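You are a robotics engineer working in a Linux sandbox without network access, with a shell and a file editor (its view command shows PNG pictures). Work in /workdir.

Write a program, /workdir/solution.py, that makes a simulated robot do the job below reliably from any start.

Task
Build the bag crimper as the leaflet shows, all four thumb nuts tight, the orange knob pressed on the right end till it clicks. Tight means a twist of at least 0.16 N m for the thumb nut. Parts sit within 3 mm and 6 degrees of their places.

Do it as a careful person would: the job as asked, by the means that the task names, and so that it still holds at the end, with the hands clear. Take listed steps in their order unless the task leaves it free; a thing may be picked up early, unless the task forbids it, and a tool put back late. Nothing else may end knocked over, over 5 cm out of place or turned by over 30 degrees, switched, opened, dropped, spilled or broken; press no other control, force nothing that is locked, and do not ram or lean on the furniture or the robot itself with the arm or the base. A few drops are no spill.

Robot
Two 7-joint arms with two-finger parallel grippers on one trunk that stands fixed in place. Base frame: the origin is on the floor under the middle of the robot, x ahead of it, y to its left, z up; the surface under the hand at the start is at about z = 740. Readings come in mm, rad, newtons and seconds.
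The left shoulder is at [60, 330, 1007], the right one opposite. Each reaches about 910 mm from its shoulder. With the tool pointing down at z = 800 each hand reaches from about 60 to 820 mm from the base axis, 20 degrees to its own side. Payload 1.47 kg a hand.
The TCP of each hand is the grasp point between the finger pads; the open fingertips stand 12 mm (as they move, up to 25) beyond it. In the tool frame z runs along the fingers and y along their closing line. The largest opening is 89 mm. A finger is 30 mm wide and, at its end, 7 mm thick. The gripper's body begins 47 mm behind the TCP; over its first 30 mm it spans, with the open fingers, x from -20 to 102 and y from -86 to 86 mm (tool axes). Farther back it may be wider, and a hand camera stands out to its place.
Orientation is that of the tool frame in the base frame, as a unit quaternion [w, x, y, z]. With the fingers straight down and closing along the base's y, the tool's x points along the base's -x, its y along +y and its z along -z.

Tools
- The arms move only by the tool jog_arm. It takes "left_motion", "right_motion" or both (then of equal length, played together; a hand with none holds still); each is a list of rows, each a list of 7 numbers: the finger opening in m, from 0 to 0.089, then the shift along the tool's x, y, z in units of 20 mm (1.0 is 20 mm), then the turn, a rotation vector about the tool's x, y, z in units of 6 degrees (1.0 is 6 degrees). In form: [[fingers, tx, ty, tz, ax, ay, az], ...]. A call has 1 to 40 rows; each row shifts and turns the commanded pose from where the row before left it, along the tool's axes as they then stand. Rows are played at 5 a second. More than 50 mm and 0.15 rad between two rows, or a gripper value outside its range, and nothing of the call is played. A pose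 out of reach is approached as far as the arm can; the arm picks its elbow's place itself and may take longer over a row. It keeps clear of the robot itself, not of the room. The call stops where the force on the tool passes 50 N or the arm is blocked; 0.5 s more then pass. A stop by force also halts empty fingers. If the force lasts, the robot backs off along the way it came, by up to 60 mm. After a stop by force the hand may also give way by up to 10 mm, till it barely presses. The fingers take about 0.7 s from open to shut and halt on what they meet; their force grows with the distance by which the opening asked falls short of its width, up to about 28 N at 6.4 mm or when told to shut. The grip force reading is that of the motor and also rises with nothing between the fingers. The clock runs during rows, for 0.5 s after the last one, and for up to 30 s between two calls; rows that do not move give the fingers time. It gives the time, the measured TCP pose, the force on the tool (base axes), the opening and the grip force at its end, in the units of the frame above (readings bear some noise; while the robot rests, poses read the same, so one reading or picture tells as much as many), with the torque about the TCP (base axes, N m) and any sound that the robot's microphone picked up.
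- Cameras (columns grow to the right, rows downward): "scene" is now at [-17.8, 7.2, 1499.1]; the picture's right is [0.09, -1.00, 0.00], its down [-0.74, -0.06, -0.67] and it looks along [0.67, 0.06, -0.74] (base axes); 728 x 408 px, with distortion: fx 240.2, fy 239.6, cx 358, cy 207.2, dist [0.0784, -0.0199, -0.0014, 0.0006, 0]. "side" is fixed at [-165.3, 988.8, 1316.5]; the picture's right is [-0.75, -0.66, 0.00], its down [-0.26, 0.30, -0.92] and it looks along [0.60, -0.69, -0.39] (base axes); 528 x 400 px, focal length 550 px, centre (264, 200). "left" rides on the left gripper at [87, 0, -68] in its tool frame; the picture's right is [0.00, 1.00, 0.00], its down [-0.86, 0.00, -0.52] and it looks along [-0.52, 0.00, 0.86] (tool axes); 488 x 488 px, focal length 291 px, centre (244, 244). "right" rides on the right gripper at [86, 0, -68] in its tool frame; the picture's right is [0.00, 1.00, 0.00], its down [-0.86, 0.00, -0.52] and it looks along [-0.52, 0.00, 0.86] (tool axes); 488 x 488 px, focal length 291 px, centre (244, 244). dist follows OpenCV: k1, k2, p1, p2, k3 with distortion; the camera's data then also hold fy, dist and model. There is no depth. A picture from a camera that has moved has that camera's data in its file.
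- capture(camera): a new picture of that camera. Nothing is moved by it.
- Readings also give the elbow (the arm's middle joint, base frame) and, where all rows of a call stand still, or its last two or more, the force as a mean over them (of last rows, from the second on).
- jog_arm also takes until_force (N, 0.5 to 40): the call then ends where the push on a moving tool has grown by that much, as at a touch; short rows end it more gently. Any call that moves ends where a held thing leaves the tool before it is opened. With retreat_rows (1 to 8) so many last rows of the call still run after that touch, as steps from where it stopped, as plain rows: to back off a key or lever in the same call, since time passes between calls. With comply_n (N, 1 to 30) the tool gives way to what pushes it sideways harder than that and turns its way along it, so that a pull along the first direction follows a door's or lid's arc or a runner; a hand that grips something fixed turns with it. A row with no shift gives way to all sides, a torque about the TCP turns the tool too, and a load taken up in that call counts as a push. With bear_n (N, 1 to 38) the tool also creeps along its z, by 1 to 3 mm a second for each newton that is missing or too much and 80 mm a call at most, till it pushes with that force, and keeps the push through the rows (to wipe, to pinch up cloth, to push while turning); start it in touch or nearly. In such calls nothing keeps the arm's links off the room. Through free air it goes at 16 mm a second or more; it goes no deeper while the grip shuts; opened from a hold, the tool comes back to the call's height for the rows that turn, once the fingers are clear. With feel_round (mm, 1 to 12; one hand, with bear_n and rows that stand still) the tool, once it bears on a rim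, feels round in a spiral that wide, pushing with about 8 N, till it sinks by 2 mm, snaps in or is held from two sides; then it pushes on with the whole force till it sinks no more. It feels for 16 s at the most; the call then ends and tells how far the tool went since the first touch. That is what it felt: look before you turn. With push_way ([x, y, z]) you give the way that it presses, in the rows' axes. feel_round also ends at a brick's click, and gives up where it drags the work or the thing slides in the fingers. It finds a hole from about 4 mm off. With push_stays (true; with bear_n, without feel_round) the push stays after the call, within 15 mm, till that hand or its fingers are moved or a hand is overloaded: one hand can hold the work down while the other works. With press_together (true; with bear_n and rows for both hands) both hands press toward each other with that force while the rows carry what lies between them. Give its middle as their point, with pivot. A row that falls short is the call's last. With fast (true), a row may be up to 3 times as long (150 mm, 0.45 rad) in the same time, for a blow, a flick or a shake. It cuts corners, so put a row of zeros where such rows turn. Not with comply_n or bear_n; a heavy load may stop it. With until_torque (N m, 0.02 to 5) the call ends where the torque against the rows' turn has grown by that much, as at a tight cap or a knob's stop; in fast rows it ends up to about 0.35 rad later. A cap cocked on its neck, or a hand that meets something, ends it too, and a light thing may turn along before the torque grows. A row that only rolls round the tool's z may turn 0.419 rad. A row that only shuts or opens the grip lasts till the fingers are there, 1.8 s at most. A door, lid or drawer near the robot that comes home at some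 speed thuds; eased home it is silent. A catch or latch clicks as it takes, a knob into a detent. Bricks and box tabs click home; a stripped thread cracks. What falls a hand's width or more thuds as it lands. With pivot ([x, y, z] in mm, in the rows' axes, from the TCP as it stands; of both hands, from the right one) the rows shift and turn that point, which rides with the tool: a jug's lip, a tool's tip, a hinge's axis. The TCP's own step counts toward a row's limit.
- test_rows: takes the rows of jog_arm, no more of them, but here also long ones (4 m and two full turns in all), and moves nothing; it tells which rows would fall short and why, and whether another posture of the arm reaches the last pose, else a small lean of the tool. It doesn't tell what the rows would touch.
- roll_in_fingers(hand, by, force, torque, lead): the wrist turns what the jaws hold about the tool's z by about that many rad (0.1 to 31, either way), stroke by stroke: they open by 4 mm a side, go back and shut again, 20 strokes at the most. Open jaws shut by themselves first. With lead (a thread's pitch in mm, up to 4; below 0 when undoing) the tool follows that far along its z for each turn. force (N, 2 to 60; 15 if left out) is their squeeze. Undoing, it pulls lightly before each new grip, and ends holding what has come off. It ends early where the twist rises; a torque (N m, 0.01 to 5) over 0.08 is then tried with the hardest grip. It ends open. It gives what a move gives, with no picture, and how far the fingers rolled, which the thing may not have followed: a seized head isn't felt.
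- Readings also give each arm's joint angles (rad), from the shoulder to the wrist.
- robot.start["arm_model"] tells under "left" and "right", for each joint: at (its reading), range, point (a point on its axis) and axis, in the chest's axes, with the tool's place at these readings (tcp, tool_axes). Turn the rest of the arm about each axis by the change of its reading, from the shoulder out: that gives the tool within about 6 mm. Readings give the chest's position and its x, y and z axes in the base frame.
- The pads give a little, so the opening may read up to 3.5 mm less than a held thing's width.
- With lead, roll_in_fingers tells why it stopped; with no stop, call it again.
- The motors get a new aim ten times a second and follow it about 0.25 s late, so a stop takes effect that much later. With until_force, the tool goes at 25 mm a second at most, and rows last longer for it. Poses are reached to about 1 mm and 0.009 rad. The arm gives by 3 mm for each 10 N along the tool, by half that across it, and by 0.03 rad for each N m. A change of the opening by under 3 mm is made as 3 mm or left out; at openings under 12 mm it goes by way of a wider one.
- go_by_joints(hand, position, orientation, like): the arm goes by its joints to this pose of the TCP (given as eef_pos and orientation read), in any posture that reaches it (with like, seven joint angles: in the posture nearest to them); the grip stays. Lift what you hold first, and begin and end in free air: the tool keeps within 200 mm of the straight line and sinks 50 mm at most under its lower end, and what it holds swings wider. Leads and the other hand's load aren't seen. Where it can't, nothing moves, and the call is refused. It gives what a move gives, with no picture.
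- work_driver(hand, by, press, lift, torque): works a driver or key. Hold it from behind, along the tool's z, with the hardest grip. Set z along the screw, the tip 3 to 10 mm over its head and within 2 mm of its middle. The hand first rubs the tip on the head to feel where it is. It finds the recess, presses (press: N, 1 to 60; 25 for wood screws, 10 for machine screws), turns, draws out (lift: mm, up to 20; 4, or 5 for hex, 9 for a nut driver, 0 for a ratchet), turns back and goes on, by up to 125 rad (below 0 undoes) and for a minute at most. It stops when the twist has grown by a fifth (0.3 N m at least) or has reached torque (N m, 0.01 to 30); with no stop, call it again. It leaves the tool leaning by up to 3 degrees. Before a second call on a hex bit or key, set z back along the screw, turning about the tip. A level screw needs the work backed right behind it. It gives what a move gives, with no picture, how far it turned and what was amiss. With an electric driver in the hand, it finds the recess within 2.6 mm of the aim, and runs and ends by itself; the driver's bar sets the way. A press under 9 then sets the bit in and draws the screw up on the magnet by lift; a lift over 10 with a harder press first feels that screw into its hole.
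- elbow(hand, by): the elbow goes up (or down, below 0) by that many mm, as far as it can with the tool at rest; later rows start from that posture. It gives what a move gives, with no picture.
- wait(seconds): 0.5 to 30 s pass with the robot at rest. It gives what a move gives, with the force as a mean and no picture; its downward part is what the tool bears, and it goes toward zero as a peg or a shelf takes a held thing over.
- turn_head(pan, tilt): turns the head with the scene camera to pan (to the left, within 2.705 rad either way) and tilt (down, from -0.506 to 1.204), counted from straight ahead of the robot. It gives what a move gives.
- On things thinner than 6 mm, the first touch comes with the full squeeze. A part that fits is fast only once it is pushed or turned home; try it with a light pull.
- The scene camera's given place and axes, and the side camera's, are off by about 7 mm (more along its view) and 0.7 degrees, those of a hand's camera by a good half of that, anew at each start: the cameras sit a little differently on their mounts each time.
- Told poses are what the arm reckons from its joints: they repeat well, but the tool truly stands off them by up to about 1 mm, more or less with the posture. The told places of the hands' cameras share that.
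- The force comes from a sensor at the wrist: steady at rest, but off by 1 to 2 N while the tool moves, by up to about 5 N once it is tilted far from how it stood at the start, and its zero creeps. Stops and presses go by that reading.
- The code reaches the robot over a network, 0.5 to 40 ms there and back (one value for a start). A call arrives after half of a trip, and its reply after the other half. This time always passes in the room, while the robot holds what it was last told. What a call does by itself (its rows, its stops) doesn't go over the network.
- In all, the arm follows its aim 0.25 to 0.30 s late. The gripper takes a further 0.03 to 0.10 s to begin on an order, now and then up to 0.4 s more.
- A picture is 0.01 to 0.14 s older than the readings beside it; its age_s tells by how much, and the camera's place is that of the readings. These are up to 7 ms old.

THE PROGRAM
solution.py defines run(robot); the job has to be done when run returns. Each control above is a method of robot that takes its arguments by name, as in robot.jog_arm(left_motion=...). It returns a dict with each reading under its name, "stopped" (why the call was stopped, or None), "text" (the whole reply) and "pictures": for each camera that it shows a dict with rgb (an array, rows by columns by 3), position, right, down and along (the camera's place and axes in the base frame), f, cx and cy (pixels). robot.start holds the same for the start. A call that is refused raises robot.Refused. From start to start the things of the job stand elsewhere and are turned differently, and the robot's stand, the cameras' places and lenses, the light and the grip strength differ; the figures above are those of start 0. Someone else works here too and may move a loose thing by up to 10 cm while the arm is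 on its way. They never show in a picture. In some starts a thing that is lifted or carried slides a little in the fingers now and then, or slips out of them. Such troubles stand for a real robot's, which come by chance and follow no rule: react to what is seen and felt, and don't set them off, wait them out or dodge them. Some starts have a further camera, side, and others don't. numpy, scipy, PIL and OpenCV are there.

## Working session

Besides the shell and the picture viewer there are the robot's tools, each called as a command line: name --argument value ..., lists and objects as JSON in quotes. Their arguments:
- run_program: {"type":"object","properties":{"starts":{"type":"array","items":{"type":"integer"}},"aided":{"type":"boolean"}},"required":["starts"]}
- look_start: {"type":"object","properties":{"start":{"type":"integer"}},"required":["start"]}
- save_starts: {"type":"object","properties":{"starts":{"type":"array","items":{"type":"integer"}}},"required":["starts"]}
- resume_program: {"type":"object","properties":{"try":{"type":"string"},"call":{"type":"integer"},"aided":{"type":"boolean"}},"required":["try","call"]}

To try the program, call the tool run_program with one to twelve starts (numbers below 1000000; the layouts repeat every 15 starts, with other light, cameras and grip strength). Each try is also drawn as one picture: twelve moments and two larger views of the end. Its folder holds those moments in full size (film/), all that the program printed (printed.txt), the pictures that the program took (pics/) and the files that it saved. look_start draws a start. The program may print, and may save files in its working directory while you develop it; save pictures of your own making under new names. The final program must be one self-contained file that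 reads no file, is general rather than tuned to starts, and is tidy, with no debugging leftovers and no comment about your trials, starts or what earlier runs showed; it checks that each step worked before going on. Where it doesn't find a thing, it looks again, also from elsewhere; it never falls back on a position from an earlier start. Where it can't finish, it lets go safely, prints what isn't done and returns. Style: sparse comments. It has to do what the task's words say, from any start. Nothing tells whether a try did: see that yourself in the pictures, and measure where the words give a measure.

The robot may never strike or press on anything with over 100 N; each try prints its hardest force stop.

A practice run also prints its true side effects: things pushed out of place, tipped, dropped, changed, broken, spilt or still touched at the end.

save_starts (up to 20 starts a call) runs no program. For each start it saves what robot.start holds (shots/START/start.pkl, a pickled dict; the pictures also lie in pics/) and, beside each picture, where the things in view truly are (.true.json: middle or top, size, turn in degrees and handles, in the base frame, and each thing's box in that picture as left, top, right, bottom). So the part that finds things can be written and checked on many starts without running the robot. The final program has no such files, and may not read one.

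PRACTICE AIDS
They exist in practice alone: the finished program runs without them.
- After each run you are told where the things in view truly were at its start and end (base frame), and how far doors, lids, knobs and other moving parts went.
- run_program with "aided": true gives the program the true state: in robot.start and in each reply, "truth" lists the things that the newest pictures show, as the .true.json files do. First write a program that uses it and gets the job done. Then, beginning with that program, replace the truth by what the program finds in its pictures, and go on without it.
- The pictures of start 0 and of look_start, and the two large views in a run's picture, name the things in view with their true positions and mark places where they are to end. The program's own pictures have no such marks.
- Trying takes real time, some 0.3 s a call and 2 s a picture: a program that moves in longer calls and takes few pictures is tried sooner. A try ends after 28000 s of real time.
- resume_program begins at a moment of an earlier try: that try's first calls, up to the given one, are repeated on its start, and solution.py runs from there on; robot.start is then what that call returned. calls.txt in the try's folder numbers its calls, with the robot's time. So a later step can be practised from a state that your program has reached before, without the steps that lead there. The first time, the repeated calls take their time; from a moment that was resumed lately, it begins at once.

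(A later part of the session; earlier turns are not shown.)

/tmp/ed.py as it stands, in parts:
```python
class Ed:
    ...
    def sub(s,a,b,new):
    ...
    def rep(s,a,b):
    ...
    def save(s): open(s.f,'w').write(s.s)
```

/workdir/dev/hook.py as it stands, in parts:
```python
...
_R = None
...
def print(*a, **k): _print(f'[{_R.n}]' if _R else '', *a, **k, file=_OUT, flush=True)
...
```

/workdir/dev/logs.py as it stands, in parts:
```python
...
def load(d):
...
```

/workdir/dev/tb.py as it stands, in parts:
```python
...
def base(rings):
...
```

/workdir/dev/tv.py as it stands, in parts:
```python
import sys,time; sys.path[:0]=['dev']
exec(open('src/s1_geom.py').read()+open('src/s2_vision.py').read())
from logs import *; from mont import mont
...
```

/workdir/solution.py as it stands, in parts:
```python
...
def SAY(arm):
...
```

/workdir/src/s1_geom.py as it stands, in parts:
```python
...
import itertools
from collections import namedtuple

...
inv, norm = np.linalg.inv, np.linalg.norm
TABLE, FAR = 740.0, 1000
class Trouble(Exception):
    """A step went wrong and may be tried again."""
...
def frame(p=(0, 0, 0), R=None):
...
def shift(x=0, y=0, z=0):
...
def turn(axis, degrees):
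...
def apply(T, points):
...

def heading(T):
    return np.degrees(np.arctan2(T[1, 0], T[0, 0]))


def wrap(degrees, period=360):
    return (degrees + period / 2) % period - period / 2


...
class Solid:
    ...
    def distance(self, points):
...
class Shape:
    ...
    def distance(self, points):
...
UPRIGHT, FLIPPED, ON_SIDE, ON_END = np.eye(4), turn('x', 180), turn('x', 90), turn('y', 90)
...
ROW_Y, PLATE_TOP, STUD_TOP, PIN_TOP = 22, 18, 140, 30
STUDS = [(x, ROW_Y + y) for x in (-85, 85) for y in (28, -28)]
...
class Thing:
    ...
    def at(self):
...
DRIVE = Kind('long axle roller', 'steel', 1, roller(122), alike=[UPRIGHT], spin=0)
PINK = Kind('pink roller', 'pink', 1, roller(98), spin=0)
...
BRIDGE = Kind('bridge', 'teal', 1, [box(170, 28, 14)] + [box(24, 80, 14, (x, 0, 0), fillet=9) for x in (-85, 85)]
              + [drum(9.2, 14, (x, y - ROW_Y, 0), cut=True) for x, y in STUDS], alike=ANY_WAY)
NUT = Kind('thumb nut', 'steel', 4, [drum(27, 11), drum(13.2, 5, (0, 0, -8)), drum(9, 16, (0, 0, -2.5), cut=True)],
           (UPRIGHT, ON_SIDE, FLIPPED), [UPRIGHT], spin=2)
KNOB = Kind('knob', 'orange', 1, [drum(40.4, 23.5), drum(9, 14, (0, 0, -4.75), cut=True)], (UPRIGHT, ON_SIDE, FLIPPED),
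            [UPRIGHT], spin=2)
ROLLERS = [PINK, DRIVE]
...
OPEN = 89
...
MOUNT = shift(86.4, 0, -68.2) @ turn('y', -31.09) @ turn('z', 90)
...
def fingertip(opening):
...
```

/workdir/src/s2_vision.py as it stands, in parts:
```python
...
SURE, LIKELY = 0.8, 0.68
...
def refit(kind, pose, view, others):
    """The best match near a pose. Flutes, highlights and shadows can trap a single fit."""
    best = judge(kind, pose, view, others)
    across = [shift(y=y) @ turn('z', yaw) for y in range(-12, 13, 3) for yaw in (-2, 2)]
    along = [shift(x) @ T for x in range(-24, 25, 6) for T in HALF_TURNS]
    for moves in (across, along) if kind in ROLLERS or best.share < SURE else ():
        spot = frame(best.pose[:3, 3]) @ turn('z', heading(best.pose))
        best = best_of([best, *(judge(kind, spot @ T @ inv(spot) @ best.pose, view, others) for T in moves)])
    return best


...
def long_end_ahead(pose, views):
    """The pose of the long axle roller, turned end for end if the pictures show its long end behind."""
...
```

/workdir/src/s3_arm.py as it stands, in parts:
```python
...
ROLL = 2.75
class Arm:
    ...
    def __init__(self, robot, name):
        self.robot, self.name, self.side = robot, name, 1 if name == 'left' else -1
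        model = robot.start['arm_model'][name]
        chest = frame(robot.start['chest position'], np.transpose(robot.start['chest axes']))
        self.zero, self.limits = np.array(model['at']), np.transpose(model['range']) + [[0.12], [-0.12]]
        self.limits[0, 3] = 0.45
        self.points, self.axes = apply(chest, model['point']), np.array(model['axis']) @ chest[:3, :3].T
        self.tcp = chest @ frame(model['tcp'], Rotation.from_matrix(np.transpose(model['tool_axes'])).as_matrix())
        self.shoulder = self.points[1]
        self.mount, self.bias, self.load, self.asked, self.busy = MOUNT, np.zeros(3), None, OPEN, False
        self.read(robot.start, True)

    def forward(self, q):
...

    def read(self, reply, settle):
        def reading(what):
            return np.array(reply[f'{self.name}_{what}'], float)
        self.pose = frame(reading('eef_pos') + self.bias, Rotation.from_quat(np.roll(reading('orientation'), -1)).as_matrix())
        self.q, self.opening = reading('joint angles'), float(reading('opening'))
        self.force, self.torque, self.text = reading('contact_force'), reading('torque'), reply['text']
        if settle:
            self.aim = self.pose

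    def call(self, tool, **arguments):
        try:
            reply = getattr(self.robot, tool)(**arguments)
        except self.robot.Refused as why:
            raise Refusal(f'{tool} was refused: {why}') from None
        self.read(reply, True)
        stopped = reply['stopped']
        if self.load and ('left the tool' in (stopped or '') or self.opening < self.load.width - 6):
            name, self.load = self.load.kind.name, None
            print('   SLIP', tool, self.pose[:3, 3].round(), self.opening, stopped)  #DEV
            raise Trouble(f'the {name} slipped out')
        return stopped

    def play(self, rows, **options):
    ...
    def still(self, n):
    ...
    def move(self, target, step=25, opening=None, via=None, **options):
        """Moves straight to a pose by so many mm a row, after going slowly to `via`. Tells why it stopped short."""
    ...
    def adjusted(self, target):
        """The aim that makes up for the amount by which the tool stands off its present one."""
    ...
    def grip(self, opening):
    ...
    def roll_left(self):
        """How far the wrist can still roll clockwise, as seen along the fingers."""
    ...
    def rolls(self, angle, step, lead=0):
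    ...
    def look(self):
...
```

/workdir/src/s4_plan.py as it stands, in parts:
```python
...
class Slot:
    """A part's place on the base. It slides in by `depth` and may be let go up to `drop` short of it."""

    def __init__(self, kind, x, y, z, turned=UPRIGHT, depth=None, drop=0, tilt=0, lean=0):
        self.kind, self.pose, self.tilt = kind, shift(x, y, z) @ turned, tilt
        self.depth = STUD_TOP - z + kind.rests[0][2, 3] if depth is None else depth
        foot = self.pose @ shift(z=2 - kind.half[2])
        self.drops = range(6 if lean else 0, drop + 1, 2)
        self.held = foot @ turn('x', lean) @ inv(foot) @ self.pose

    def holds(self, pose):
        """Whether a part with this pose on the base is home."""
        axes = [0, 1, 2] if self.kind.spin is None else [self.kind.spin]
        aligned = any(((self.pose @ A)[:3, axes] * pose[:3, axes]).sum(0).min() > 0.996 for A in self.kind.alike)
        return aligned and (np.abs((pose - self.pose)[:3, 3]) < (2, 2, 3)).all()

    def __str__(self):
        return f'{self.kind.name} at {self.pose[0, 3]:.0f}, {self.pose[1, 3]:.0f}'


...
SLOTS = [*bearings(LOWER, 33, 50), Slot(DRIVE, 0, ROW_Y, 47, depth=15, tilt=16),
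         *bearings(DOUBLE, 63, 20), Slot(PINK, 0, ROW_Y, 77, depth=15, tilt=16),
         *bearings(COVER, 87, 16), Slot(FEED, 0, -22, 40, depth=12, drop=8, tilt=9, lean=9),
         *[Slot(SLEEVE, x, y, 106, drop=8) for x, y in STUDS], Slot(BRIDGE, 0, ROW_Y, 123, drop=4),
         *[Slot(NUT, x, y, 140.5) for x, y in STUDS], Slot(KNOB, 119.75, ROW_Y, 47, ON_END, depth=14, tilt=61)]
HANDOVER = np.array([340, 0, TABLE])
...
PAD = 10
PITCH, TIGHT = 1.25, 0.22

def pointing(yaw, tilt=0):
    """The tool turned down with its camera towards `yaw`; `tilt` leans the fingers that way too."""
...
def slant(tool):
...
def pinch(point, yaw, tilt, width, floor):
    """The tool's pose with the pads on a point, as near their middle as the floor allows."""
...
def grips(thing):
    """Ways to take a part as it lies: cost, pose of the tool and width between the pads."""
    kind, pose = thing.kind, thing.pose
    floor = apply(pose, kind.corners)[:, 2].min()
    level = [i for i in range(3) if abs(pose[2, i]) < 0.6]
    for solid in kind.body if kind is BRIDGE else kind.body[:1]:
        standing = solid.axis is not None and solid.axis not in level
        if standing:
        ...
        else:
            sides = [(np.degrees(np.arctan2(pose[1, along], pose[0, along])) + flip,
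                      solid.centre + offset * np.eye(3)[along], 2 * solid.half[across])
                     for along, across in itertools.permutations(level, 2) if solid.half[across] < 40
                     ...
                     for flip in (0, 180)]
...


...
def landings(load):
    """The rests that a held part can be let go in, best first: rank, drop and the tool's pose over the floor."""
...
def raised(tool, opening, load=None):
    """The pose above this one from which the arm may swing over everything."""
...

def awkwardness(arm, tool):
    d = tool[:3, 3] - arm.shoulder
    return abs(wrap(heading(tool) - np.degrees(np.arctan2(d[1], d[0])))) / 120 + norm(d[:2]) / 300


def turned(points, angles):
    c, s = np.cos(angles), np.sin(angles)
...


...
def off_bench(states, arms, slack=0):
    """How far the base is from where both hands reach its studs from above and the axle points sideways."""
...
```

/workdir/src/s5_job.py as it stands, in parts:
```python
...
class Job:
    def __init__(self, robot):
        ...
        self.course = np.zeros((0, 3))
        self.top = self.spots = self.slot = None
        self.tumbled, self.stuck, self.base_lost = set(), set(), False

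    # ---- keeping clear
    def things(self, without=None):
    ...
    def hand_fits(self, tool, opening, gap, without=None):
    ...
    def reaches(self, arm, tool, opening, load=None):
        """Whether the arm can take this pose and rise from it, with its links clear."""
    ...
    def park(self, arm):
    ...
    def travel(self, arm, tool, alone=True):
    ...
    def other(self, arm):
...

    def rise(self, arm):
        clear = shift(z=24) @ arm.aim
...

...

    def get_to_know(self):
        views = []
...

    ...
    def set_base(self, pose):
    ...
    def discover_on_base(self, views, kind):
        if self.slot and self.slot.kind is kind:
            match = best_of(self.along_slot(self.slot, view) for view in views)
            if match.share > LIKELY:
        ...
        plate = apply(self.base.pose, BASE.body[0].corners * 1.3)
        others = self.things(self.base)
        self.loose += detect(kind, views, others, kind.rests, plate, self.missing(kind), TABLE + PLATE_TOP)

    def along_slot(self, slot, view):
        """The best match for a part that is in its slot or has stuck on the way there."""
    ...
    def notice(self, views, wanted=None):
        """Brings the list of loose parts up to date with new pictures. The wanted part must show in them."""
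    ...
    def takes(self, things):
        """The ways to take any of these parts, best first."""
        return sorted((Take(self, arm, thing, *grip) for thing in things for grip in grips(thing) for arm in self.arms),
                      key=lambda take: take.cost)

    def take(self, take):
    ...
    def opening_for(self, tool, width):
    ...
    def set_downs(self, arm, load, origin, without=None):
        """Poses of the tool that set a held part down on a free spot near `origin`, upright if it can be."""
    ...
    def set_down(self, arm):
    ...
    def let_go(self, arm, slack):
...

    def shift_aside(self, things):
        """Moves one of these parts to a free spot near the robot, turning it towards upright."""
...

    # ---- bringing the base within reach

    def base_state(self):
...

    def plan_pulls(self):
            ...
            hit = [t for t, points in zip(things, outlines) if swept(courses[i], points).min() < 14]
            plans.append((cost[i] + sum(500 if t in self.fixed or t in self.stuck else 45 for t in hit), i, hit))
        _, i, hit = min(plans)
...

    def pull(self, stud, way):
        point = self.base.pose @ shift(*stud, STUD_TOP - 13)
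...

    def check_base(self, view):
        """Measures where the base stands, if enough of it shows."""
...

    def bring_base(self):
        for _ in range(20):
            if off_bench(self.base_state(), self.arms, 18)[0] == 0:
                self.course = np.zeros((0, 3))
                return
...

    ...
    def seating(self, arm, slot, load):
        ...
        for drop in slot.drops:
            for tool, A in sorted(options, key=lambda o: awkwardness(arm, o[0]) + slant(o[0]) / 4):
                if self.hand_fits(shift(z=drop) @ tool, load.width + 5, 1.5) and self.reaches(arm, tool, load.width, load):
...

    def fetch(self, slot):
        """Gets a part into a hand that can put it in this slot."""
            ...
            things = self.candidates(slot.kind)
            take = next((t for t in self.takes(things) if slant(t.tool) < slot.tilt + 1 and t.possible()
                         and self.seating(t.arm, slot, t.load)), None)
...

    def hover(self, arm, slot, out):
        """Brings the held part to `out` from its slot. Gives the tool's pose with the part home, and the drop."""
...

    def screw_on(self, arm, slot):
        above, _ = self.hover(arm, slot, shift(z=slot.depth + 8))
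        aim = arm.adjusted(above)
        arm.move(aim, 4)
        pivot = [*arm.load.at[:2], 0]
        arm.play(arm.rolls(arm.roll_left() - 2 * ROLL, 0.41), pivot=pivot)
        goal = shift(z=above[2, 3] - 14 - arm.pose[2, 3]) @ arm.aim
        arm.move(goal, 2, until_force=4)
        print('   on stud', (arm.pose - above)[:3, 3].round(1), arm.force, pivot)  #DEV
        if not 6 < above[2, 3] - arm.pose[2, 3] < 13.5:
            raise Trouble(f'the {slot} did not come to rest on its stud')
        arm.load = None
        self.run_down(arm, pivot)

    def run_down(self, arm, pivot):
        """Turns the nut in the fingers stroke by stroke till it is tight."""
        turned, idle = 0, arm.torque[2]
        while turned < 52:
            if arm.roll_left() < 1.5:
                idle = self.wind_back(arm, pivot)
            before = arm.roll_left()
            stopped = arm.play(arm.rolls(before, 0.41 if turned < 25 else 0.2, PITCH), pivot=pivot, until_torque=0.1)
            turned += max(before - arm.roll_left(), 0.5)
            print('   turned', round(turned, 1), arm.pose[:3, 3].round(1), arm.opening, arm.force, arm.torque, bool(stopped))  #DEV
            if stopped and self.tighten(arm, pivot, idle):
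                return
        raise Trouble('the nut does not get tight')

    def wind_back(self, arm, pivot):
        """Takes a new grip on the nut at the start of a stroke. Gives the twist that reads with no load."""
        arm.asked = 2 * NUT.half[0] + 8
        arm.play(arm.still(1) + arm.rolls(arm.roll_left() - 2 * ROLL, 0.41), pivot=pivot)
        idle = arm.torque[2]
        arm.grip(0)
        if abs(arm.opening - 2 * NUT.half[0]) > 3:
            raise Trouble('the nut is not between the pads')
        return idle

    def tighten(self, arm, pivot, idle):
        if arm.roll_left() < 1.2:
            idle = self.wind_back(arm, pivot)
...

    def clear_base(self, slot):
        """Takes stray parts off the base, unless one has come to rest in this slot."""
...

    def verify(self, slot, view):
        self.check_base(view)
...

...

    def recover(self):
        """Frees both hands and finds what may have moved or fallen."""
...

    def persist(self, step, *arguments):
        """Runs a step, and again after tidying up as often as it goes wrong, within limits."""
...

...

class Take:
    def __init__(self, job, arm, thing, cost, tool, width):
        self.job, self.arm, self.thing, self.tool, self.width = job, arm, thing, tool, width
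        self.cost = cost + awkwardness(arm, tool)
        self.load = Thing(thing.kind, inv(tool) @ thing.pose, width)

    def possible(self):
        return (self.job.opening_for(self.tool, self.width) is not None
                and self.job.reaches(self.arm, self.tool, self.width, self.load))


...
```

View /workdir/start0/pics/000_scene.png

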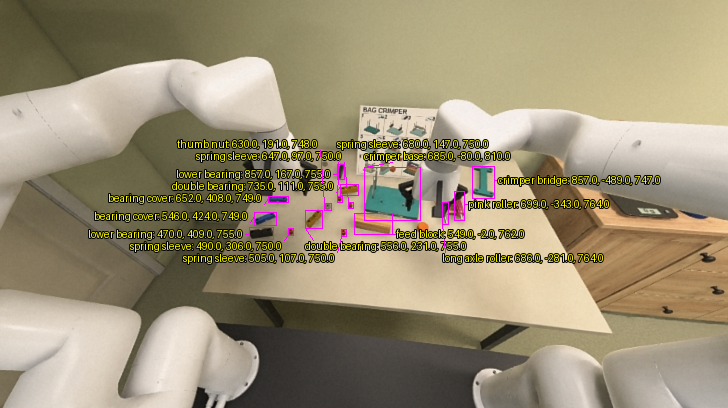

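```bash
cd /workdir && tail -9 runs/014_start5/dev.txt | cut -c1-700; cat runs/014_start5/printed.txt | tail -20 | cut -c1-400; ls runs/014_start5; for s in 0 1 2 3 5 7 11 12 14; do echo == $s; grep -v -E "base fit|  load |  off |found|long end|seated|  down |  stop |SLOT| take " runs/014_start$s/dev.txt | cut -c1-130 | tail -14; done
```

```text
[379]    load 0.72 0.72 change [ 0. -0.  0.] [-0.  -0.2  0. ] open 41.6
[379]    base fit 0.84 468 [497.  -56.5 741.5] [ 0.19 -0.12] -111.77
[379]    off [-0.4  0.4 -0.9] [ 0.4 -0.2 -0. ] drop 0
[380]    stop stopped in row 17 (right hand): the force on the tool changed by as mu [-0.6  0.2  0.3] [ 1.4  5.2 -0.4]
[380]    touch [10.1 24.3  0.2] [-0.6  0.2  0.3] t: 952.7 | stopped in row 17 (right hand): the force on the tool changed by as much as was asked; the commanded pose now lies on the row's line, as far along as the tool got
[381]    pressed [ 8.1 28.3  1.3] [0.  2.1 0.1] t: 960.5 | the right tool went since the first touch: [-2.0, 3.7, 1.0] | heard: snap | stopped in row 2 (right hand): it sank and bears again, or is held from two sides; the commanded pose is now the measured one
[382]    load 0.73 0.73 change [-1.7 -0.  -2. ] [ 0.  -0.2 -0. ] open 41.6
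[389]    seated (np.float64(0.7027027027027027), 111) [ 1.  -1.8 12.2]
[391] END sim 974.7 real 4411 cpu 52
[382]    load 0.73 0.73 change [-1.7 -0.  -2. ] [ 0.  -0.2 -0. ] open 41.6
[389]    seated (np.float64(0.7027027027027027), 111) [ 1.  -1.8 12.2]
[391] END sim 974.7 real 4411 cpu 52

calls.txt
dev.txt
film
film.png
log.pkl
pics
printed.txt
solution.py
== 0
[22]  pulls [[-85.0, -6.0], [85.0, 50.0]] [[-125.0, 11.0], [-168.0, -10.0]] end [490.3  -29.26  -1.78] ['feed block', 'knob'] 2
[29]  set down knob [ 555. -240.  752.] [-0.  0.  1.] slant 14
[34]  pulls [[-85.0, -6.0], [85.0, 50.0]] [[-125.0, 11.0], [-168.0, -10.0]] end [490.3  -29.26  -1.78] ['feed block'] 1
[41]  set down feed block [322.  60. 762.] [0. 0. 1.] slant 0
[46]  pulls [[-85.0, -6.0], [85.0, 50.0]] [[-125.0, 11.0], [-168.0, -10.0]] end [490.3  -29.26  -1.78] [] 0
[53]    pulled left 20 [ 3.7 -1.5  0.2] [-0.03 -0.04  0.01] 8.2 [-2.  -0.5  0.8]
[57]    base [613. -58. 740.] -63 expected 609 -59 -64
[57]  pulls [[85.0, 50.0], [-85.0, -6.0]] [[-161.0, -17.0], [0.0, 0.0]] end [499.57 -34.19  -1.75] [] 0
[64]    pulled right 0 [ 4.9 -5.2  0. ] [-0.12 -0.18 -0.02] 8.2 [-3.5  4.2  0.4]
[68]    base [506. -35. 740.] -95 expected 500 -34 -100
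[80]    caught at 105.5 of 122.0
[81]    felt [-0.7  0.3] 38.9 [-0.1 -0.7  0.8] t: 150.4 | the left tool went since the first touch: [-1.3, 0.6, -66.5] | stopped i
[766] Not done: giving up
[766] END sim 974.4 real 1845 cpu 130
== 1
[337]    SLIP jog_arm [602. -54. 954.] 0.0 stopped in row 6 (right hand): the held thing left the tool; the commanded pose is now 
[337] the thumb nut slipped out
[340] the thumb nut cannot be reached
[343] the thumb nut cannot be reached
[346] the thumb nut cannot be reached
[349] the thumb nut cannot be reached
[352] the thumb nut cannot be reached
[355] the thumb nut cannot be reached
[358] the thumb nut cannot be reached
[361] the thumb nut cannot be reached
[364] the thumb nut cannot be reached
[367] the thumb nut cannot be reached
[367] Not done: giving up
[367] END sim 663.9 real 2055 cpu 40
== 2
    way(arm, slot)
    ~~~^^^^^^^^^^^
  File "solution.py", line 1336, in insert
    above, drop = self.hover(arm, slot, shift(z=slot.depth + 8))
                  ~~~~~~~~~~^^^^^^^^^^^^^^^^^^^^^^^^^^^^^^^^^^^^
  File "solution.py", line 1326, in hover
    self.check_base(self.check_load(arm))
                    ~~~~~~~~~~~~~~~^^^^^
  File "solution.py", line 1138, in check_load
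    axes, view.finger_margin = view.tool @ frame(load.at), 0.4
                                                 ^^^^^^^
AttributeError: 'NoneType' object has no attribute 'at'

[394] END sim 640.8 real 1349 cpu 41
== 3
[402]    maybe thumb nut [ 541. -161.  754.] 50 [-0.  1.  0.] 0.74
[411] the base is not where it was
[429]  set down thumb nut [381. 320. 750.] [-0.  0.  1.] slant 1
[435] the thumb nut cannot be reached
[438] the thumb nut cannot be reached
[441] the thumb nut cannot be reached
[444] the thumb nut cannot be reached
[447] the thumb nut cannot be reached
[450] the thumb nut cannot be reached
[453] the thumb nut cannot be reached
[456] the thumb nut cannot be reached
[459] the thumb nut cannot be reached
[459] Not done: giving up
[459] END sim 876.0 real 2650 cpu 75
== 5
[311]    felt [-0.6 -2.6] -1.1 [ 0.   0.  -1.4] t: 568.0 | the right tool went since the first touch: [-1.1, -3.1, -24.3] | stoppe
[326]    on stud [  0.1   0.2 -11.1] [ 0.3 -0.3  0.2]
[327] roll_in_fingers was refused: refused: the controller broke the call off; the robot may have moved
[338]    SLIP jog_arm [ 526. -129.  952.] 0.0 stopped in row 6 (right hand): the held thing left the tool; the commanded pose is n
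[338] the thumb nut slipped out
[341]    maybe thumb nut [ 553. -290.  754.] -101 [ 0.  1. -0.] 0.74
[353]    on stud [ 0.5 -0.5  3.3] [ 0.7 -0.1  0.4]
[354]    rolled [-0.5 -0.4  5.5] [ 0.1 -0.5  0.1] [0.07 0.03 0.  ] None t: 732.9 | fingers rolled: 18.5 | strokes: 7
[355]    rolled [0.4 2.1 7.4] [ 0.2 -0.2  0.3] [0.01 0.05 0.01] None t: 792.0 | fingers rolled: 15.708 | strokes: 6
[356]    rolled [ 1.7  0.2 10.8] [ 0.4 -0.2  0.1] [0.02 0.07 0.01] None t: 851.8 | fingers rolled: 15.708 | strokes: 6
[357]    rolled [ 2.3  0.8 11.2] [ 0.  -0.2  0.2] [0.01 0.02 0.01] None t: 911.5 | fingers rolled: 15.708 | strokes: 6
[380]    touch [10.1 24.3  0.2] [-0.6  0.2  0.3] t: 952.7 | stopped in row 17 (right hand): the force on the tool changed by as mu
[381]    pressed [ 8.1 28.3  1.3] [0.  2.1 0.1] t: 960.5 | the right tool went since the first touch: [-2.0, 3.7, 1.0] | heard: sn
[391] END sim 974.7 real 4411 cpu 52
== 7
[368] the thumb nut cannot be reached
[371] the thumb nut cannot be reached
[374] the thumb nut cannot be reached
[377] the thumb nut cannot be reached
[380] the thumb nut cannot be reached
[383] the thumb nut cannot be reached
[386] the thumb nut cannot be reached
[389] the thumb nut cannot be reached
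[392] the thumb nut cannot be reached
[395] the thumb nut cannot be reached
[398] the thumb nut cannot be reached
[401] the thumb nut cannot be reached
[401] Not done: giving up
[401] END sim 890.1 real 3347 cpu 49
== 11
[405]  set down thumb nut [443.  70. 753.] [-0.  0.  1.] slant 2
[412]    maybe thumb nut [609. 164. 754.] -158 [-0.  1. -0.] 0.72
[412]    maybe thumb nut [481. -60. 771.] -107 [0. 1. 0.] 0.78
[424] the thumb nut at 85, 50 could not be lined up
[426]  set down thumb nut [443.  70. 750.] [0. 0. 1.] slant 4
[431] the thumb nut cannot be reached
[434] the thumb nut cannot be reached
[437] the thumb nut cannot be reached
[440] the thumb nut cannot be reached
[443] the thumb nut cannot be reached
[446] the thumb nut cannot be reached
[449] the thumb nut cannot be reached
[449] Not done: giving up
[449] END sim 825.2 real 2859 cpu 58
== 12
[243] the long axle roller cannot be reached
[246] the long axle roller cannot be reached
[249] the long axle roller cannot be reached
[252] the long axle roller cannot be reached
[255] the long axle roller cannot be reached
[258] the long axle roller cannot be reached
[261] the long axle roller cannot be reached
[264] the long axle roller cannot be reached
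[267] the long axle roller cannot be reached
[270] the long axle roller cannot be reached
[273] the long axle roller cannot be reached
[276] the long axle roller cannot be reached
[276] Not done: giving up
[276] END sim 464.2 real 852 cpu 54
== 14
[460] the thumb nut cannot be reached
[463] the thumb nut cannot be reached
[466] the thumb nut cannot be reached
[469] the thumb nut cannot be reached
[472] the thumb nut cannot be reached
[475] the thumb nut cannot be reached
[478] the thumb nut cannot be reached
[481] the thumb nut cannot be reached
[484] the thumb nut cannot be reached
[487] the thumb nut cannot be reached
[490] the thumb nut cannot be reached
[493] the thumb nut cannot be reached
[493] Not done: giving up
[493] END sim 1065.2 real 3865 cpu 61
```

```bash
cd /workdir && cat dev/logs.py; cat > dev/t22.py <<'E'
import sys,glob,os; sys.path[:0]=['/workdir','/workdir/dev']
import pickle,numpy as np
for d in sorted(glob.glob('runs/01[1-4]_*')):
    L=[]
    with open(d+'/log.pkl','rb') as f:
        try:
            while 1:
                n,k,r=pickle.load(f)
                if isinstance(r,dict): r={a:b for a,b in r.items() if a not in('pictures','truth')}
                L.append((n,k,r))
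        except Exception: pass
    last={}; out=[]; takes=0
    for i,(n,k,r) in enumerate(L):
        if not isinstance(r,dict): continue
        if 'heard' in r.get('text','') and 'snap' in r['text']: print('keys',[(a,r[a]) for a in r if not a.startswith(('left','right','chest','head','text'))])
        for h in('left','right'):
            m=k.get(h+'_motion')
            if m and len(m)==1 and m[0][0]==0 and r[h+'_opening']>12: last[h]=(r['t'],np.array(r[h+'_eef_pos']),i); takes+=1
            if h in last and (m or k.get('hand')==h) and ('left the tool' in (r['stopped'] or '') or r[h+'_opening']<3):
                t,p,j=last.pop(h); out.append(f"{r['t']-t:.1f}s/{i-j}c/{(np.array(r[h+'_eef_pos'])-p)[2]:.0f}up")
    print(os.path.basename(d),takes,out)
E
python dev/t22.py
```

```text
import pickle
def load(d):
    out=[]
    with open(d+'/log.pkl','rb') as f:
        while True:
            try: out.append(pickle.load(f))
            except EOFError: break
    return out
def pics(d):
    return [(i,kw['camera'],r['pictures'][kw['camera']],r) for i,(n,kw,r) in enumerate(load(d)) if n=='capture']
011_start0 4 []
011_start13 3 []
011_start3 6 []
011_start9 4 []
012_start0 36 []
012_start1 2 []
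012_start13 34 []
012_start2 21 ['2.8s/1c/186up', '2.4s/1c/145up']
012_start3 36 ['30.0s/15c/-0up']
012_start5 35 []
013_start0 3 ['31.3s/15c/-2up']
013_start1 11 ['2.2s/1c/122up', '69.1s/35c/-7up', '2.9s/1c/186up', '3.1s/1c/186up']
013_start14 9 []
013_start2 21 ['2.8s/1c/184up', '2.5s/1c/151up', '2.0s/1c/116up', '2.3s/1c/152up']
013_start3 15 []
013_start5 16 []
014_start0 3 []
014_start1 20 ['1.9s/1c/52up']
014_start11 28 ['2.1s/1c/51up']
014_start12 13 ['2.7s/1c/185up', '2.1s/1c/112up', '2.1s/1c/112up']
014_start14 27 ['7.0s/4c/12up', '2.0s/1c/82up', '4.4s/3c/189up', '3.3s/3c/56up']
014_start2 21 ['4.0s/2c/190up']
014_start3 25 ['2.0s/1c/44up']
keys [('stopped', 'stopped in row 2 (right hand): it sank and bears again, or is held from two sides; the commanded pose is now the measured one'), ('t', 960.5), ('the right tool went since the first touch', [-2.0, 3.7, 1.0]), ('heard', 'snap'), ('stopped in row 2 (right hand)', 'it sank and bears again, or is held from two sides; the commanded pose is now the measured one')]
014_start5 24 ['2.3s/1c/50up']
014_start7 25 ['3.5s/3c/70up', '183.8s/5c/7up']
```

```bash
cd /workdir && grep -n -A200 "SLOT long axle" runs/014_start12/dev.txt | cut -c1-130 | head -70; echo; tail -22 runs/014_start0/dev.txt | cut -c1-130; grep -n -B12 "Traceback" runs/014_start2/dev.txt | cut -c1-160 | head -30
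```

```text
111:[203] SLOT long axle roller at 0, 22
112-[205]    lost long axle roller [ 658. -344.  764.] 0.5
113-[243]    maybe long axle roller [ 689. -384.  764.] 168 [-0. -0.  1.] 0.74
114-[243] the long axle roller cannot be reached
115:[246] SLOT long axle roller at 0, 22
116-[246] the long axle roller cannot be reached
117:[249] SLOT long axle roller at 0, 22
118-[249] the long axle roller cannot be reached
119:[252] SLOT long axle roller at 0, 22
120-[252] the long axle roller cannot be reached
121:[255] SLOT long axle roller at 0, 22
122-[255] the long axle roller cannot be reached
123:[258] SLOT long axle roller at 0, 22
124-[258] the long axle roller cannot be reached
125:[261] SLOT long axle roller at 0, 22
126-[261] the long axle roller cannot be reached
127:[264] SLOT long axle roller at 0, 22
128-[264] the long axle roller cannot be reached
129:[267] SLOT long axle roller at 0, 22
130-[267] the long axle roller cannot be reached
131:[270] SLOT long axle roller at 0, 22
132-[270] the long axle roller cannot be reached
133:[273] SLOT long axle roller at 0, 22
134-[273] the long axle roller cannot be reached
135:[276] SLOT long axle roller at 0, 22
136-[276] the long axle roller cannot be reached
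137-[276] Not done: giving up
138-[276] END sim 464.2 real 852 cpu 54

[541] SLOT lower bearing at 85, 22
[559]    long end 0.46 48 0.22 96
[577]    long end 0.29 7 0.17 47
[595]    long end 0.74 62 0.23 95
[595] no lower bearing was found
[598] SLOT lower bearing at 85, 22
[616]    long end 0.4 48 0.2 96
[634]    long end 0.38 8 0.19 47
[652]    long end 0.8 60 0.19 95
[652] no lower bearing was found
[655] SLOT lower bearing at 85, 22
[673]    long end 0.5 48 0.14 96
[691]    long end 0.0 4 0.26 47
[709]    long end 0.74 58 0.22 95
[709] no lower bearing was found
[712] SLOT lower bearing at 85, 22
[730]    long end 0.44 48 0.1 96
[748]    long end 0.25 4 0.23 47
[766]    long end 0.77 56 0.25 95
[766] no lower bearing was found
[766] Not done: giving up
[766] END sim 974.4 real 1845 cpu 130
232-[375]    base fit 0.89 987 [525.6  11.8 739.3] [ 0.01 -0.04] -73.35
233-[377]    load 0.93 0.93 change [-0.2 -0.   0.2] [ 0.   0.5 -0. ] open 17.5
234-[377]    base fit 0.9 845 [526.   11.7 739.7] [ 0.02 -0.07] -73.33
235-[377]    off [-0.2  0.4 -0.4] [-0.4  0.3  0. ] drop 0
236-[380]    stop stopped in row 5 (right hand): the force on the tool changed by as muc [ 0.2 -0.2  1.1] [-0.2 -0.1 -3.4]
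237-[380]    down [ 0.2 -0.2  1.1] -0.5
238-[383]    base fit 0.92 1021 [525.7  11.5 739.4] [-0.08  0.01] -73.38
239-[383]    seated 0.98 47 [-0.1  0.1  0.3]
240-[383] SLOT spring sleeve at -85, -6
241-[386]  take left spring sleeve [691. 190. 750.] slant 0 open 41.7 load [ 0.   0.  18.2]
242-[391]    SLIP go_by_joints [619. 142. 958.] 0.0 stopped (left hand): the held thing left the tool; the commanded pose is now the measured one
243-[391]    swing refused
244:[394] Traceback (most recent call last):
```

```bash
cd /workdir && for s in 1 2 3 5 7 11 12 14; do grep -E "SLOT|seated" runs/014_start$s/dev.txt | awk '/SLOT/{n=$3} /seated/{printf "%s:%s/%s ", substr(n,1,4),$3,$4}'; echo; done; cat dev/t21.py; grep -h "sit right" runs/014*/dev.txt
```

```text
lowe:0.99/87 lowe:0.99/89 long:0.88/188 doub:1.0/96 doub:0.99/93 pink:0.82/167 bear:1.0/73 bear:1.0/80 feed:1.0/93 spri:0.94/47 spri:0.93/46 spri:0.98/60 spri:0.86/42 brid:0.93/117 
lowe:0.95/87 lowe:0.98/89 long:0.82/205 long:0.71/182 long:0.84/165 doub:0.99/91 doub:0.99/88 pink:0.88/162 bear:0.97/77 bear:1.0/73 feed:1.0/82 spri:0.98/47 
lowe:0.9/87 lowe:0.98/89 long:0.89/179 doub:0.99/98 doub:0.98/94 pink:0.87/168 bear:0.93/72 bear:1.0/71 feed:0.9/93 spri:0.83/42 spri:0.84/44 spri:0.91/43 spri:0.78/63 spri:0.98/43 brid:0.95/117 
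lowe:0.96/89 lowe:0.98/89 long:0.87/181 doub:1.0/100 doub:0.95/94 pink:0.85/172 bear:0.92/73 bear:1.0/71 feed:0.99/93 spri:0.92/62 spri:0.98/45 spri:0.87/46 spri:0.9/58 brid:0.96/122 thum:(np.float64(0.6477272727272727),/88) knob:(np.float64(0.7027027027027027),/111) 
lowe:1.0/86 lowe:1.0/90 long:0.93/176 doub:1.0/92 doub:1.0/96 pink:0.86/162 bear:0.99/71 bear:0.99/76 feed:1.0/92 spri:0.95/43 spri:0.88/43 spri:1.0/61 spri:0.85/41 brid:0.92/119 thum:(np.float64(0.88),/75) 
lowe:0.95/86 lowe:0.87/87 long:0.84/191 doub:0.99/95 doub:0.98/98 pink:0.84/161 bear:1.0/72 bear:0.92/76 feed:0.94/93 spri:0.93/42 spri:0.95/44 spri:0.9/42 spri:0.82/38 brid:0.88/116 
lowe:0.94/87 lowe:0.98/86 
lowe:0.98/86 lowe:0.98/88 long:0.86/182 doub:0.99/105 doub:1.0/93 pink:0.81/162 bear:0.96/76 bear:1.0/72 feed:1.0/82 spri:0.84/45 spri:0.96/45 spri:0.93/46 spri:0.91/44 brid:0.97/123 thum:(np.float64(0.6022727272727273),/88) 
exec(open('/workdir/dev/env.py').read())
_p=print; print=lambda *a,**k:None
rng=np.random.default_rng(0)
for s in (0,1,2,3,5,7,11,12,14):
    tr=pickle.load(open(f'/workdir/runs/014_start{s}/log.pkl','rb'))[2]['truth']
    for d in data(f'014_start{s}')[10:]:
        for k in ROLLERS:
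            x=next(x for x in tr if x['name']==k.name); P=frame(x['centre'])@turn('z',x['yaw']+270)@shift(-12*(k is DRIVE))
            v=view_of(d)
            if d['load'] or k.name not in [n for n,_ in d['loose']] or norm((v.tool-P)[:2,3])>25: continue
            out=[]
            for i in range(6):
                G=P@shift(rng.uniform(-20,20),rng.uniform(-10,10))@turn('z',rng.uniform(-3,3)+180*(i%2))
                m=refit(k,G,v,[]); q=long_end_ahead(m.pose,[v]) if k is DRIVE else m.pose
                E=inv(P)@q; out.append((round(m.share,2),round(E[0,3]),round(E[1,3]),round(wrap(heading(E),360 if k is DRIVE else 180))))
            _p(s,k.name[:4],*[f'{a:.2f}:{b},{c},{e}' for a,b,c,e in out])
[181] the long axle roller at 0, 22 does not sit right
[239] the long axle roller at 0, 22 does not sit right
[316] the spring sleeve at 85, -6 does not sit right
```

```bash
cd /workdir && cp -r src src_bak_0130 && cat > /tmp/e1.py <<'E'
from ed import Ed
Ed('s1_geom.py').rep("from collections import namedtuple","from collections import Counter, namedtuple").rep('''def wrap(degrees''','''def bearing_of(way):
    return np.degrees(np.arctan2(way[1], way[0]))


def wrap(degrees''').rep('''def heading(T):
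    return np.degrees(np.arctan2(T[1, 0], T[0, 0]))


def bearing_of(way):
    return np.degrees(np.arctan2(way[1], way[0]))
''','''def azimuth(way):
    return np.degrees(np.arctan2(way[1], way[0]))


def heading(T):
    return azimuth(T[:3, 0])
''').save()
Ed('s2_vision.py').rep("for moves in (across, along) if kind in ROLLERS or best.share < SURE else ():",
 "for moves in (across, along, across) if kind in ROLLERS or best.share < SURE else ():").save()
Ed('s3_arm.py').rep("        self.read(robot.start, True)\n","        self.heard = ''\n        self.read(robot.start)\n").rep(
 "def read(self, reply, settle):","def read(self, reply):").rep(
'''        self.force, self.torque, self.text = reading('contact_force'), reading('torque'), reply['text']
        if settle:
            self.aim = self.pose
''','''        self.aim, self.twist = self.pose, reading('torque')[2]
        self.heard += str(reply.get('heard', ''))
        self.force, self.torque, self.text = reading('contact_force'), reading('torque'), reply['text']  #DEV
''').rep("self.read(reply, True)","self.read(reply)").save()
Ed('s4_plan.py').rep('''    """A part's place on the base. It slides in by `depth` and may be let go up to `drop` short of it."""

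    def __init__(self, kind, x, y, z, turned=UPRIGHT, depth=None, drop=0, tilt=0, lean=0):
        self.kind, self.pose, self.tilt = kind, shift(x, y, z) @ turned, tilt
''','''    """A part's place on the base. It slides in by `depth` and may be let go up to `drop` short of it.

    The hand may be tilted by `tilt` and had best be wound back by `wind`; the part goes in leaning by `lean`."""

    def __init__(self, kind, x, y, z, turned=UPRIGHT, depth=None, drop=0, tilt=0, lean=0, wind=0):
        self.kind, self.pose, self.tilt, self.wind = kind, shift(x, y, z) @ turned, tilt, wind
''').rep("*[Slot(NUT, x, y, 140.5) for x, y in STUDS], Slot(KNOB","*[Slot(NUT, x, y, 140.5, wind=75) for x, y in STUDS], Slot(KNOB").rep(
"PITCH, TIGHT = 1.25, 0.22","PITCH, TIGHT = 1.25, 0.21").rep('''def awkwardness(arm, tool):
    d = tool[:3, 3] - arm.shoulder
    return abs(wrap(heading(tool) - np.degrees(np.arctan2(d[1], d[0])))) / 120 + norm(d[:2]) / 300
''','''def awkwardness(arm, tool, wind=0):
    way = tool[:3, 3] - arm.shoulder
    return abs(wrap(heading(tool) - azimuth(way) - wind)) / 120 + norm(way[:2]) / 300
''').rep("sides = [(np.degrees(np.arctan2(pose[1, along], pose[0, along])) + flip,\n                      solid.centre + offset","sides = [(azimuth(pose[:3, along]) + flip, solid.centre + offset").rep(
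'''def turned(points, angles):''','''class Take:
    """A way for an arm to pick a part up."""

    def __init__(self, arm, thing, cost, tool, width):
        self.arm, self.thing, self.tool, self.width = arm, thing, tool, width
        self.cost = cost + awkwardness(arm, tool)
        self.load = Thing(thing.kind, inv(tool) @ thing.pose, width)


def turned(points, angles):''').save()
e=Ed('s5_job.py')
e.rep('''        self.top = self.spots = self.slot = None
        self.tumbled, self.stuck, self.base_lost = set(), set(), False
''','''        self.top = self.spots = self.slot = self.offered = None
        self.tumbled, self.stuck, self.ruled_out, self.base_lost = set(), Counter(), [], False
''')
e.rep('''    def get_to_know(self):''','''    def looks_at(self, point):
        """Close pictures of a point, from those of three sides that the nearer arm reaches."""
        arm = self.nearest(point)
        for yaw in azimuth(point - arm.shoulder) + np.array([0, 60, -60]):
            cameras = (frame(point, (pointing(yaw, tilt) @ MOUNT)[:3, :3]) @ shift(z=-220) for tilt in (20, 45, 65))
            tools = (raised(camera @ inv(MOUNT), OPEN) for camera in cameras)
            tool = next((t for t in tools if self.hand_fits(t, OPEN, 15) and self.reaches(arm, t, OPEN)), None)
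            if tool is not None:
                self.travel(arm, tool)
                arm.grip(OPEN)
                yield arm.look()

    def get_to_know(self):''')
e.rep('''    def rise(self, arm):''','''    def nearest(self, point):
        return min(self.arms, key=lambda arm: norm(point - arm.shoulder))

    def rise(self, arm):''')
e.rep("        if self.slot and self.slot.kind is kind:\n","        if self.slot and self.slot.kind is kind and kind not in (NUT, KNOB):\n")
e.rep("        others = self.things(self.base)\n        self.loose += detect","        others = self.things(self.base) + self.ruled_out\n        self.loose += detect")
e.rep('''        return sorted((Take(self, arm, thing, *grip) for thing in things for grip in grips(thing) for arm in self.arms),
                      key=lambda take: take.cost)
''','''        return sorted((Take(arm, thing, *grip) for thing in things for grip in grips(thing) for arm in self.arms),
                      key=lambda take: take.cost)

    def possible(self, take):
        return self.opening_for(take.tool, take.width) and self.reaches(take.arm, take.tool, take.width, take.load)
''')
e.sub("    def shift_aside(self, things):","    # ---- bringing the base within reach",'''    def move_one(self, things):
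        """Moves one of these parts to a free spot near the robot, turning it towards upright, if there is a way."""
        takes = [(rank, take.cost + drop / 2, take) for take in self.takes(things)
                 for rank, drop, _ in itertools.islice(landings(take.load), 1)]
        for rank, _, take in sorted(takes, key=lambda t: t[:2]):
            if self.possible(take) and next(self.set_downs(take.arm, take.load, take.thing.at, take.thing), [None])[0] == rank:
                if self.take(take):
                    self.set_down(take.arm)
                return True
        return False

    def shift_aside(self, things):
        """Moves one of these parts; failing that, looks at one more closely or makes room round it."""
        if self.move_one(things):
            return
        thing = min(things, key=lambda t: self.stuck[t])
        self.stuck[thing] += 1
        print('   stuck', thing.kind.name, thing.at.round(), thing.pose[2, :3].round(), self.stuck[thing])  #DEV
        skin = apply(thing.pose, thing.kind.skin)
        views = list(itertools.islice(self.looks_at(thing.at), 2)) if self.stuck[thing] == 1 else []
        if views:
            self.notice(views, thing)
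        elif not self.move_one([t for t in self.loose if t not in things and t.distance(skin).min() < 40]):
            if skin[:, 2].min() > TABLE + 12 and thing.kind not in ROLLERS:
                self.loose.remove(thing)
                self.ruled_out.append(thing)
            raise Trouble(f'the {thing.kind.name} cannot be reached')

''')
e.rep("t in self.fixed or t in self.stuck else 45","t in self.fixed or self.stuck[t] > 1 else 45")
e.sub("    def pull(self, stud, way):","    def check_base(self, view):",'''    def clasp(self, arm, tool, opening):
        """Shuts the fingers on something on the base after a close look at it. Gives the tool's pose."""
        planned, on_base = tool, inv(self.base.pose) @ tool
        self.travel(arm, raised(tool, opening))
        self.check_base(arm.look())
        tool = self.base.pose @ on_base
        if norm((tool - planned)[:3, 3]) > 25:
            raise Trouble('the base has moved')
        arm.move(shift(z=30) @ tool, opening=opening)
        if arm.move(tool, 5, until_force=8) and arm.pose[2, 3] > tool[2, 3] + 4:
            raise Trouble('the fingers met something on the base')
        arm.grip(0)
        return tool

    def pull(self, stud, way):
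        point = apply(self.base.pose, (*stud, STUD_TOP - 11))
        for tilt, arm, yaw in itertools.product((0, 20, 35, 50), self.arms[::1 if point[1] > 0 else -1], (0, 40, -40)):
            tool = pinch(point, azimuth(point - arm.shoulder) + yaw, tilt, 8, TABLE)
            if self.hand_fits(tool, 30, 3) and self.reaches(arm, tool, 30) and self.reaches(arm, shift(*way) @ tool, 30):
                break
        else:
            raise Trouble('the base is out of reach')
        arm.move(shift(*way) @ self.clasp(arm, tool, 30), 8)
        print('   pulled', arm.name, tilt, arm.force, arm.torque, arm.opening, (arm.aim - arm.pose)[:3, 3].round(1))  #DEV
        arm.move(arm.pose)
        self.let_go(arm, 22)
        x, y, angle = self.course[7]
        self.set_base(shift(x, y, TABLE) @ turn('z', np.degrees(angle)))
        self.check_base(arm.look())
        print('   base', self.base.at.round(), round(heading(self.base.pose)), 'expected', round(x), round(y), round(np.degrees(angle)))  #DEV

''')
e.rep("            if off_bench(self.base_state(), self.arms, 18)[0] == 0:\n","            if off_bench(self.base_state(), self.arms, 18)[0] == 0 or self.bridge():\n")
e.rep("awkwardness(arm, o[0]) + slant(o[0]) / 4","awkwardness(arm, o[0], slot.wind) + slant(o[0]) / (40 if slot.wind else 4)")
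e.rep("and t.possible()","and self.possible(t)")
e.sub("    def screw_on(self, arm, slot):","    def clear_base(self, slot):",'''    def screw_on(self, arm, slot):
        self.offered = slot
        above, _ = self.hover(arm, slot, shift(z=slot.depth + 8))
        above = frame(apply(above, arm.load.at)) @ pointing(heading(above)) @ frame(-arm.load.at)
        aim, pivot = arm.adjusted(above), [*arm.load.at[:2], 0]
        arm.move(shift(z=-14) @ aim, 2, via=aim, until_force=4)
        print('   on stud', (arm.pose - above)[:3, 3].round(1), arm.force, np.round(pivot, 1), 'roll', round(arm.roll_left(), 1))  #DEV
        if not 6 < above[2, 3] - arm.pose[2, 3] < 13.5:
            raise Trouble(f'the {slot} did not come to rest on its stud')
        arm.load = None
        self.run_down(arm, pivot)

    def screw_further(self, slot):
        """Feels for a nut that was left on this stud and, if there is one, goes on with it."""
        point = apply(self.base.pose, slot.pose[:3, 3] + (0, 0, 6))
        arm, width = self.nearest(point), 2 * NUT.half[0]
        self.clasp(arm, pinch(point, azimuth(point - arm.shoulder) + slot.wind, 0, width, TABLE), width + 14)
        self.offered = None
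        if abs(arm.opening - width) < 3:
            self.offered = slot
            self.run_down(arm, [0, 0, 0])
            self.placed[slot] = Thing(NUT, self.base.pose @ slot.pose)
        self.release(arm)

    def run_down(self, arm, pivot):
        """Turns the nut in the fingers stroke by stroke till it is tight."""
        rolled, idle = 0, arm.twist
        while rolled < 55:
            if arm.roll_left() < 1.5:
                idle = self.wind_back(arm, pivot)
            stroke = arm.roll_left()
            stopped = arm.play(arm.rolls(stroke, 0.41 if rolled < 26 else 0.2, PITCH), pivot=pivot, until_torque=0.1)
            rolled += max(stroke - arm.roll_left(), 1)
            print('   turned', round(rolled, 1), arm.pose[:3, 3].round(1), arm.opening, arm.force, arm.torque, (stopped or '')[30:60], arm.heard)  #DEV
            if stopped and self.tighten(arm, pivot, idle):
                return
        raise Trouble('the nut does not get tight')

    def wind_back(self, arm, pivot):
        """Takes a new grip on the nut at the start of a stroke. Gives the twist that reads with no load."""
        width = 2 * NUT.half[0]
        low = arm.pose[2, 3] - fingertip(width) < self.bridge().at[2] + BRIDGE.half[2] + 4
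        arm.asked = width + 8
        arm.play(arm.still(1) + arm.rolls(arm.roll_left() - 2 * ROLL, 0.41, PITCH * low), pivot=pivot)
        idle = arm.twist
        arm.grip(0)
        if abs(arm.opening - width) > 3:
            raise Trouble('the nut is not between the pads')
        return idle

    def tighten(self, arm, pivot, idle):
        """Turns on by small steps. Tells whether the twist stayed over the mark twice running."""
        if arm.roll_left() < 1.2:
            idle = self.wind_back(arm, pivot)
        twists = [0]
        while len(twists) < 12 and (len(twists) < 4 or max(twists) > 0.08):
            arm.play(arm.rolls(0.1, 0.06), pivot=pivot)
            twists.append(arm.twist - idle)
            if min(twists[-2:]) > TIGHT:
                print('   twists', np.round(twists[1:], 2), round(idle, 2), arm.heard)  #DEV
                return True
        print('   not tight', np.round(twists[1:], 2), round(idle, 2), arm.heard)  #DEV
        return False

    def bridge(self):
        return next((thing for thing in self.placed.values() if thing.kind is BRIDGE), None)

    def hold_down(self, arm):
        """Takes hold of the bridge, so that the base stays put."""
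        for _, tool, width in sorted(grips(self.bridge()), key=lambda g: g[0]):
            away = (tool[:3, 0] @ self.base.pose[:3, 0]) < -0.5
            if away and self.hand_fits(tool, width + 14, 2) and self.reaches(arm, tool, width):
                self.clasp(arm, tool, width + 14)
                arm.busy = True
                return
        raise Trouble('the base cannot be held')

    def press_on(self, arm, slot):
        holder = self.other(arm)
        self.hold_down(holder)
        before, _ = self.hover(arm, slot, shift(x=slot.depth + 12))
        aim, inward, arm.heard = arm.adjusted(before), -self.base.pose[:3, 0], ''
        arm.move(frame(inward * 32) @ aim, 2, via=aim, until_force=5)
        print('   touch', (inv(self.base.pose) @ arm.pose @ arm.load.pose - slot.pose)[:3, 3].round(1), arm.force, arm.heard)  #DEV
        for push in ({'bear_n': 30, 'feel_round': 3}, {'bear_n': 36}, {'bear_n': 36, 'feel_round': 5}, None):
            if 'snap' in arm.heard or 'click' in arm.heard:
                break
            if push is None:
                arm.move(frame(inward * -8) @ aim, 4)
                raise Trouble('the knob did not click')
            arm.play(arm.still(4), push_way=(inward @ arm.aim[:3, :3]).tolist(), **push)
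            print('   pressed', (inv(self.base.pose) @ arm.pose @ arm.load.pose - slot.pose)[:3, 3].round(1), arm.force, SAY(arm))  #DEV
        arm.load = None
        arm.grip(2 * KNOB.half[0] + 20)
        arm.move(frame(inward * -20) @ arm.aim)

    def release(self, arm):
        arm.busy = False
        self.let_go(arm, 5)

''')
e.sub("    def verify(self, slot, view):","    def recover(self):",'''    def verify(self, slot, views):
        """Looks till the part shows in its slot; it counts as loose or lost if it does not."""
        thing = self.placed[slot]
        for view in itertools.chain(views, self.looks_at(thing.at)):
            self.check_base(view)
            match = self.along_slot(slot, view)
            print('   seated', round(match.share, 2), match.count, match.count and (inv(self.base.pose) @ match.pose - slot.pose)[:3, 3].round(1))  #DEV
            if match.share > LIKELY:
                pose = long_end_ahead(match.pose, [view]) if slot.kind is DRIVE else match.pose
                if slot.holds(inv(self.base.pose) @ pose):
                    return
                thing = Thing(slot.kind, pose)
        if self.placed.pop(slot) is not thing:
            self.loose.append(thing)
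        raise Trouble(f'the {slot} does not sit right')

    def install(self, slot):
        print('SLOT', slot)  #DEV
        self.slot, views = slot, []
        if slot is self.offered and slot not in self.placed:
            self.screw_further(slot)
        if slot not in self.placed:
            self.clear_base(slot)
        if slot not in self.placed:
            self.bring_base()
            arm = self.fetch(slot)
            {DRIVE: self.lay_in, PINK: self.lay_in, NUT: self.screw_on, KNOB: self.press_on}.get(slot.kind, self.insert)(arm, slot)
            self.placed[slot] = Thing(slot.kind, self.base.pose @ slot.pose)
            self.release(arm)
            if self.other(arm).busy:
                self.release(self.other(arm))
            views.append(arm.look())
        if slot.kind not in (NUT, KNOB):
            self.verify(slot, views)
        elif views:
            self.check_base(views[0])

''')
i=e.s.index("    def persist(self, step")
e.s=e.s[:i]+'''    def persist(self, slot):
        """Installs a part, and tries again after tidying up as often as that goes wrong, within limits."""
        troubles = Counter()
        while True:
            try:
                if troubles:
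                    self.recover()
                return self.install(slot)
            except Trouble as trouble:
                print(trouble)
                troubles[str(trouble)] += 1
                if troubles[str(trouble)] > 6:
                    raise

    def withdraw(self, arm):
        """Sets down what the hand holds and takes it clear."""
        for _ in range(2):
            try:
                if arm.load:
                    self.rise(arm)
                    self.set_down(arm)
                elif arm.busy or arm.asked == 0:
                    self.release(arm)
                self.rise(arm)
                return self.park(arm)
            except Trouble as trouble:
                print(trouble)


def run(robot):
    job = Job(robot)
    try:
        job.get_to_know()
        for slot in SLOTS:
            job.persist(slot)
        print('The crimper is built.')
    except Trouble as trouble:
        print(f'Stopped, since {trouble}. Not done:', '; '.join(str(slot) for slot in SLOTS if slot not in job.placed))
    for arm in sorted(job.arms, key=lambda arm: not arm.busy):
        job.withdraw(arm)
'''
e.save()
E
cat dev/ed.py; PYTHONPATH=dev python /tmp/e1.py && python build.py && python -m pyflakes solution.py 2>&1 | head
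```

```text
class Ed:
    def __init__(s,f): s.f='/workdir/src/'+f; s.s=open(s.f).read()
    def sub(s,a,b,new):
        i=s.s.index(a); j=s.s.index(b,i) if b else len(s.s); s.s=s.s[:i]+new+s.s[j:]; return s
    def rep(s,a,b):
        assert a in s.s, a
        s.s=s.s.replace(a,b); return s
    def save(s): open(s.f,'w').write(s.s)
1712 lines
python3.13: No module named pyflakes
```

```bash
cd /workdir && cat > dev/x8.py <<'E'
def _run(robot):
    job = Job(robot); arm = job.arms[1]
    job.travel(arm, shift(450, -200, 1000) @ pointing(90))
    print(arm.roll_left(), arm.pose[:3, 3])
    for pivot in ([0, 0, 0], [1.5, 0.1, 0], [8, 0, 0]):
        try:
            arm.asked = 0
            p = apply(arm.pose, pivot)
            s = arm.play(arm.rolls(arm.roll_left(), 0.41, PITCH), pivot=pivot, until_torque=0.1)
            print(pivot, s, round(arm.roll_left(), 2), (apply(arm.pose, pivot) - p).round(1), arm.torque, _R.t)
            arm.asked = 35
            s = arm.play(arm.still(1) + arm.rolls(arm.roll_left() - 2 * ROLL, 0.41, PITCH), pivot=pivot)
            print(pivot, s, round(arm.roll_left(), 2), (apply(arm.pose, pivot) - p).round(1), arm.torque, _R.t)
        except Trouble as t: print(t)
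E
python build.py dev/x8.py
```

```text
1726 lines
```

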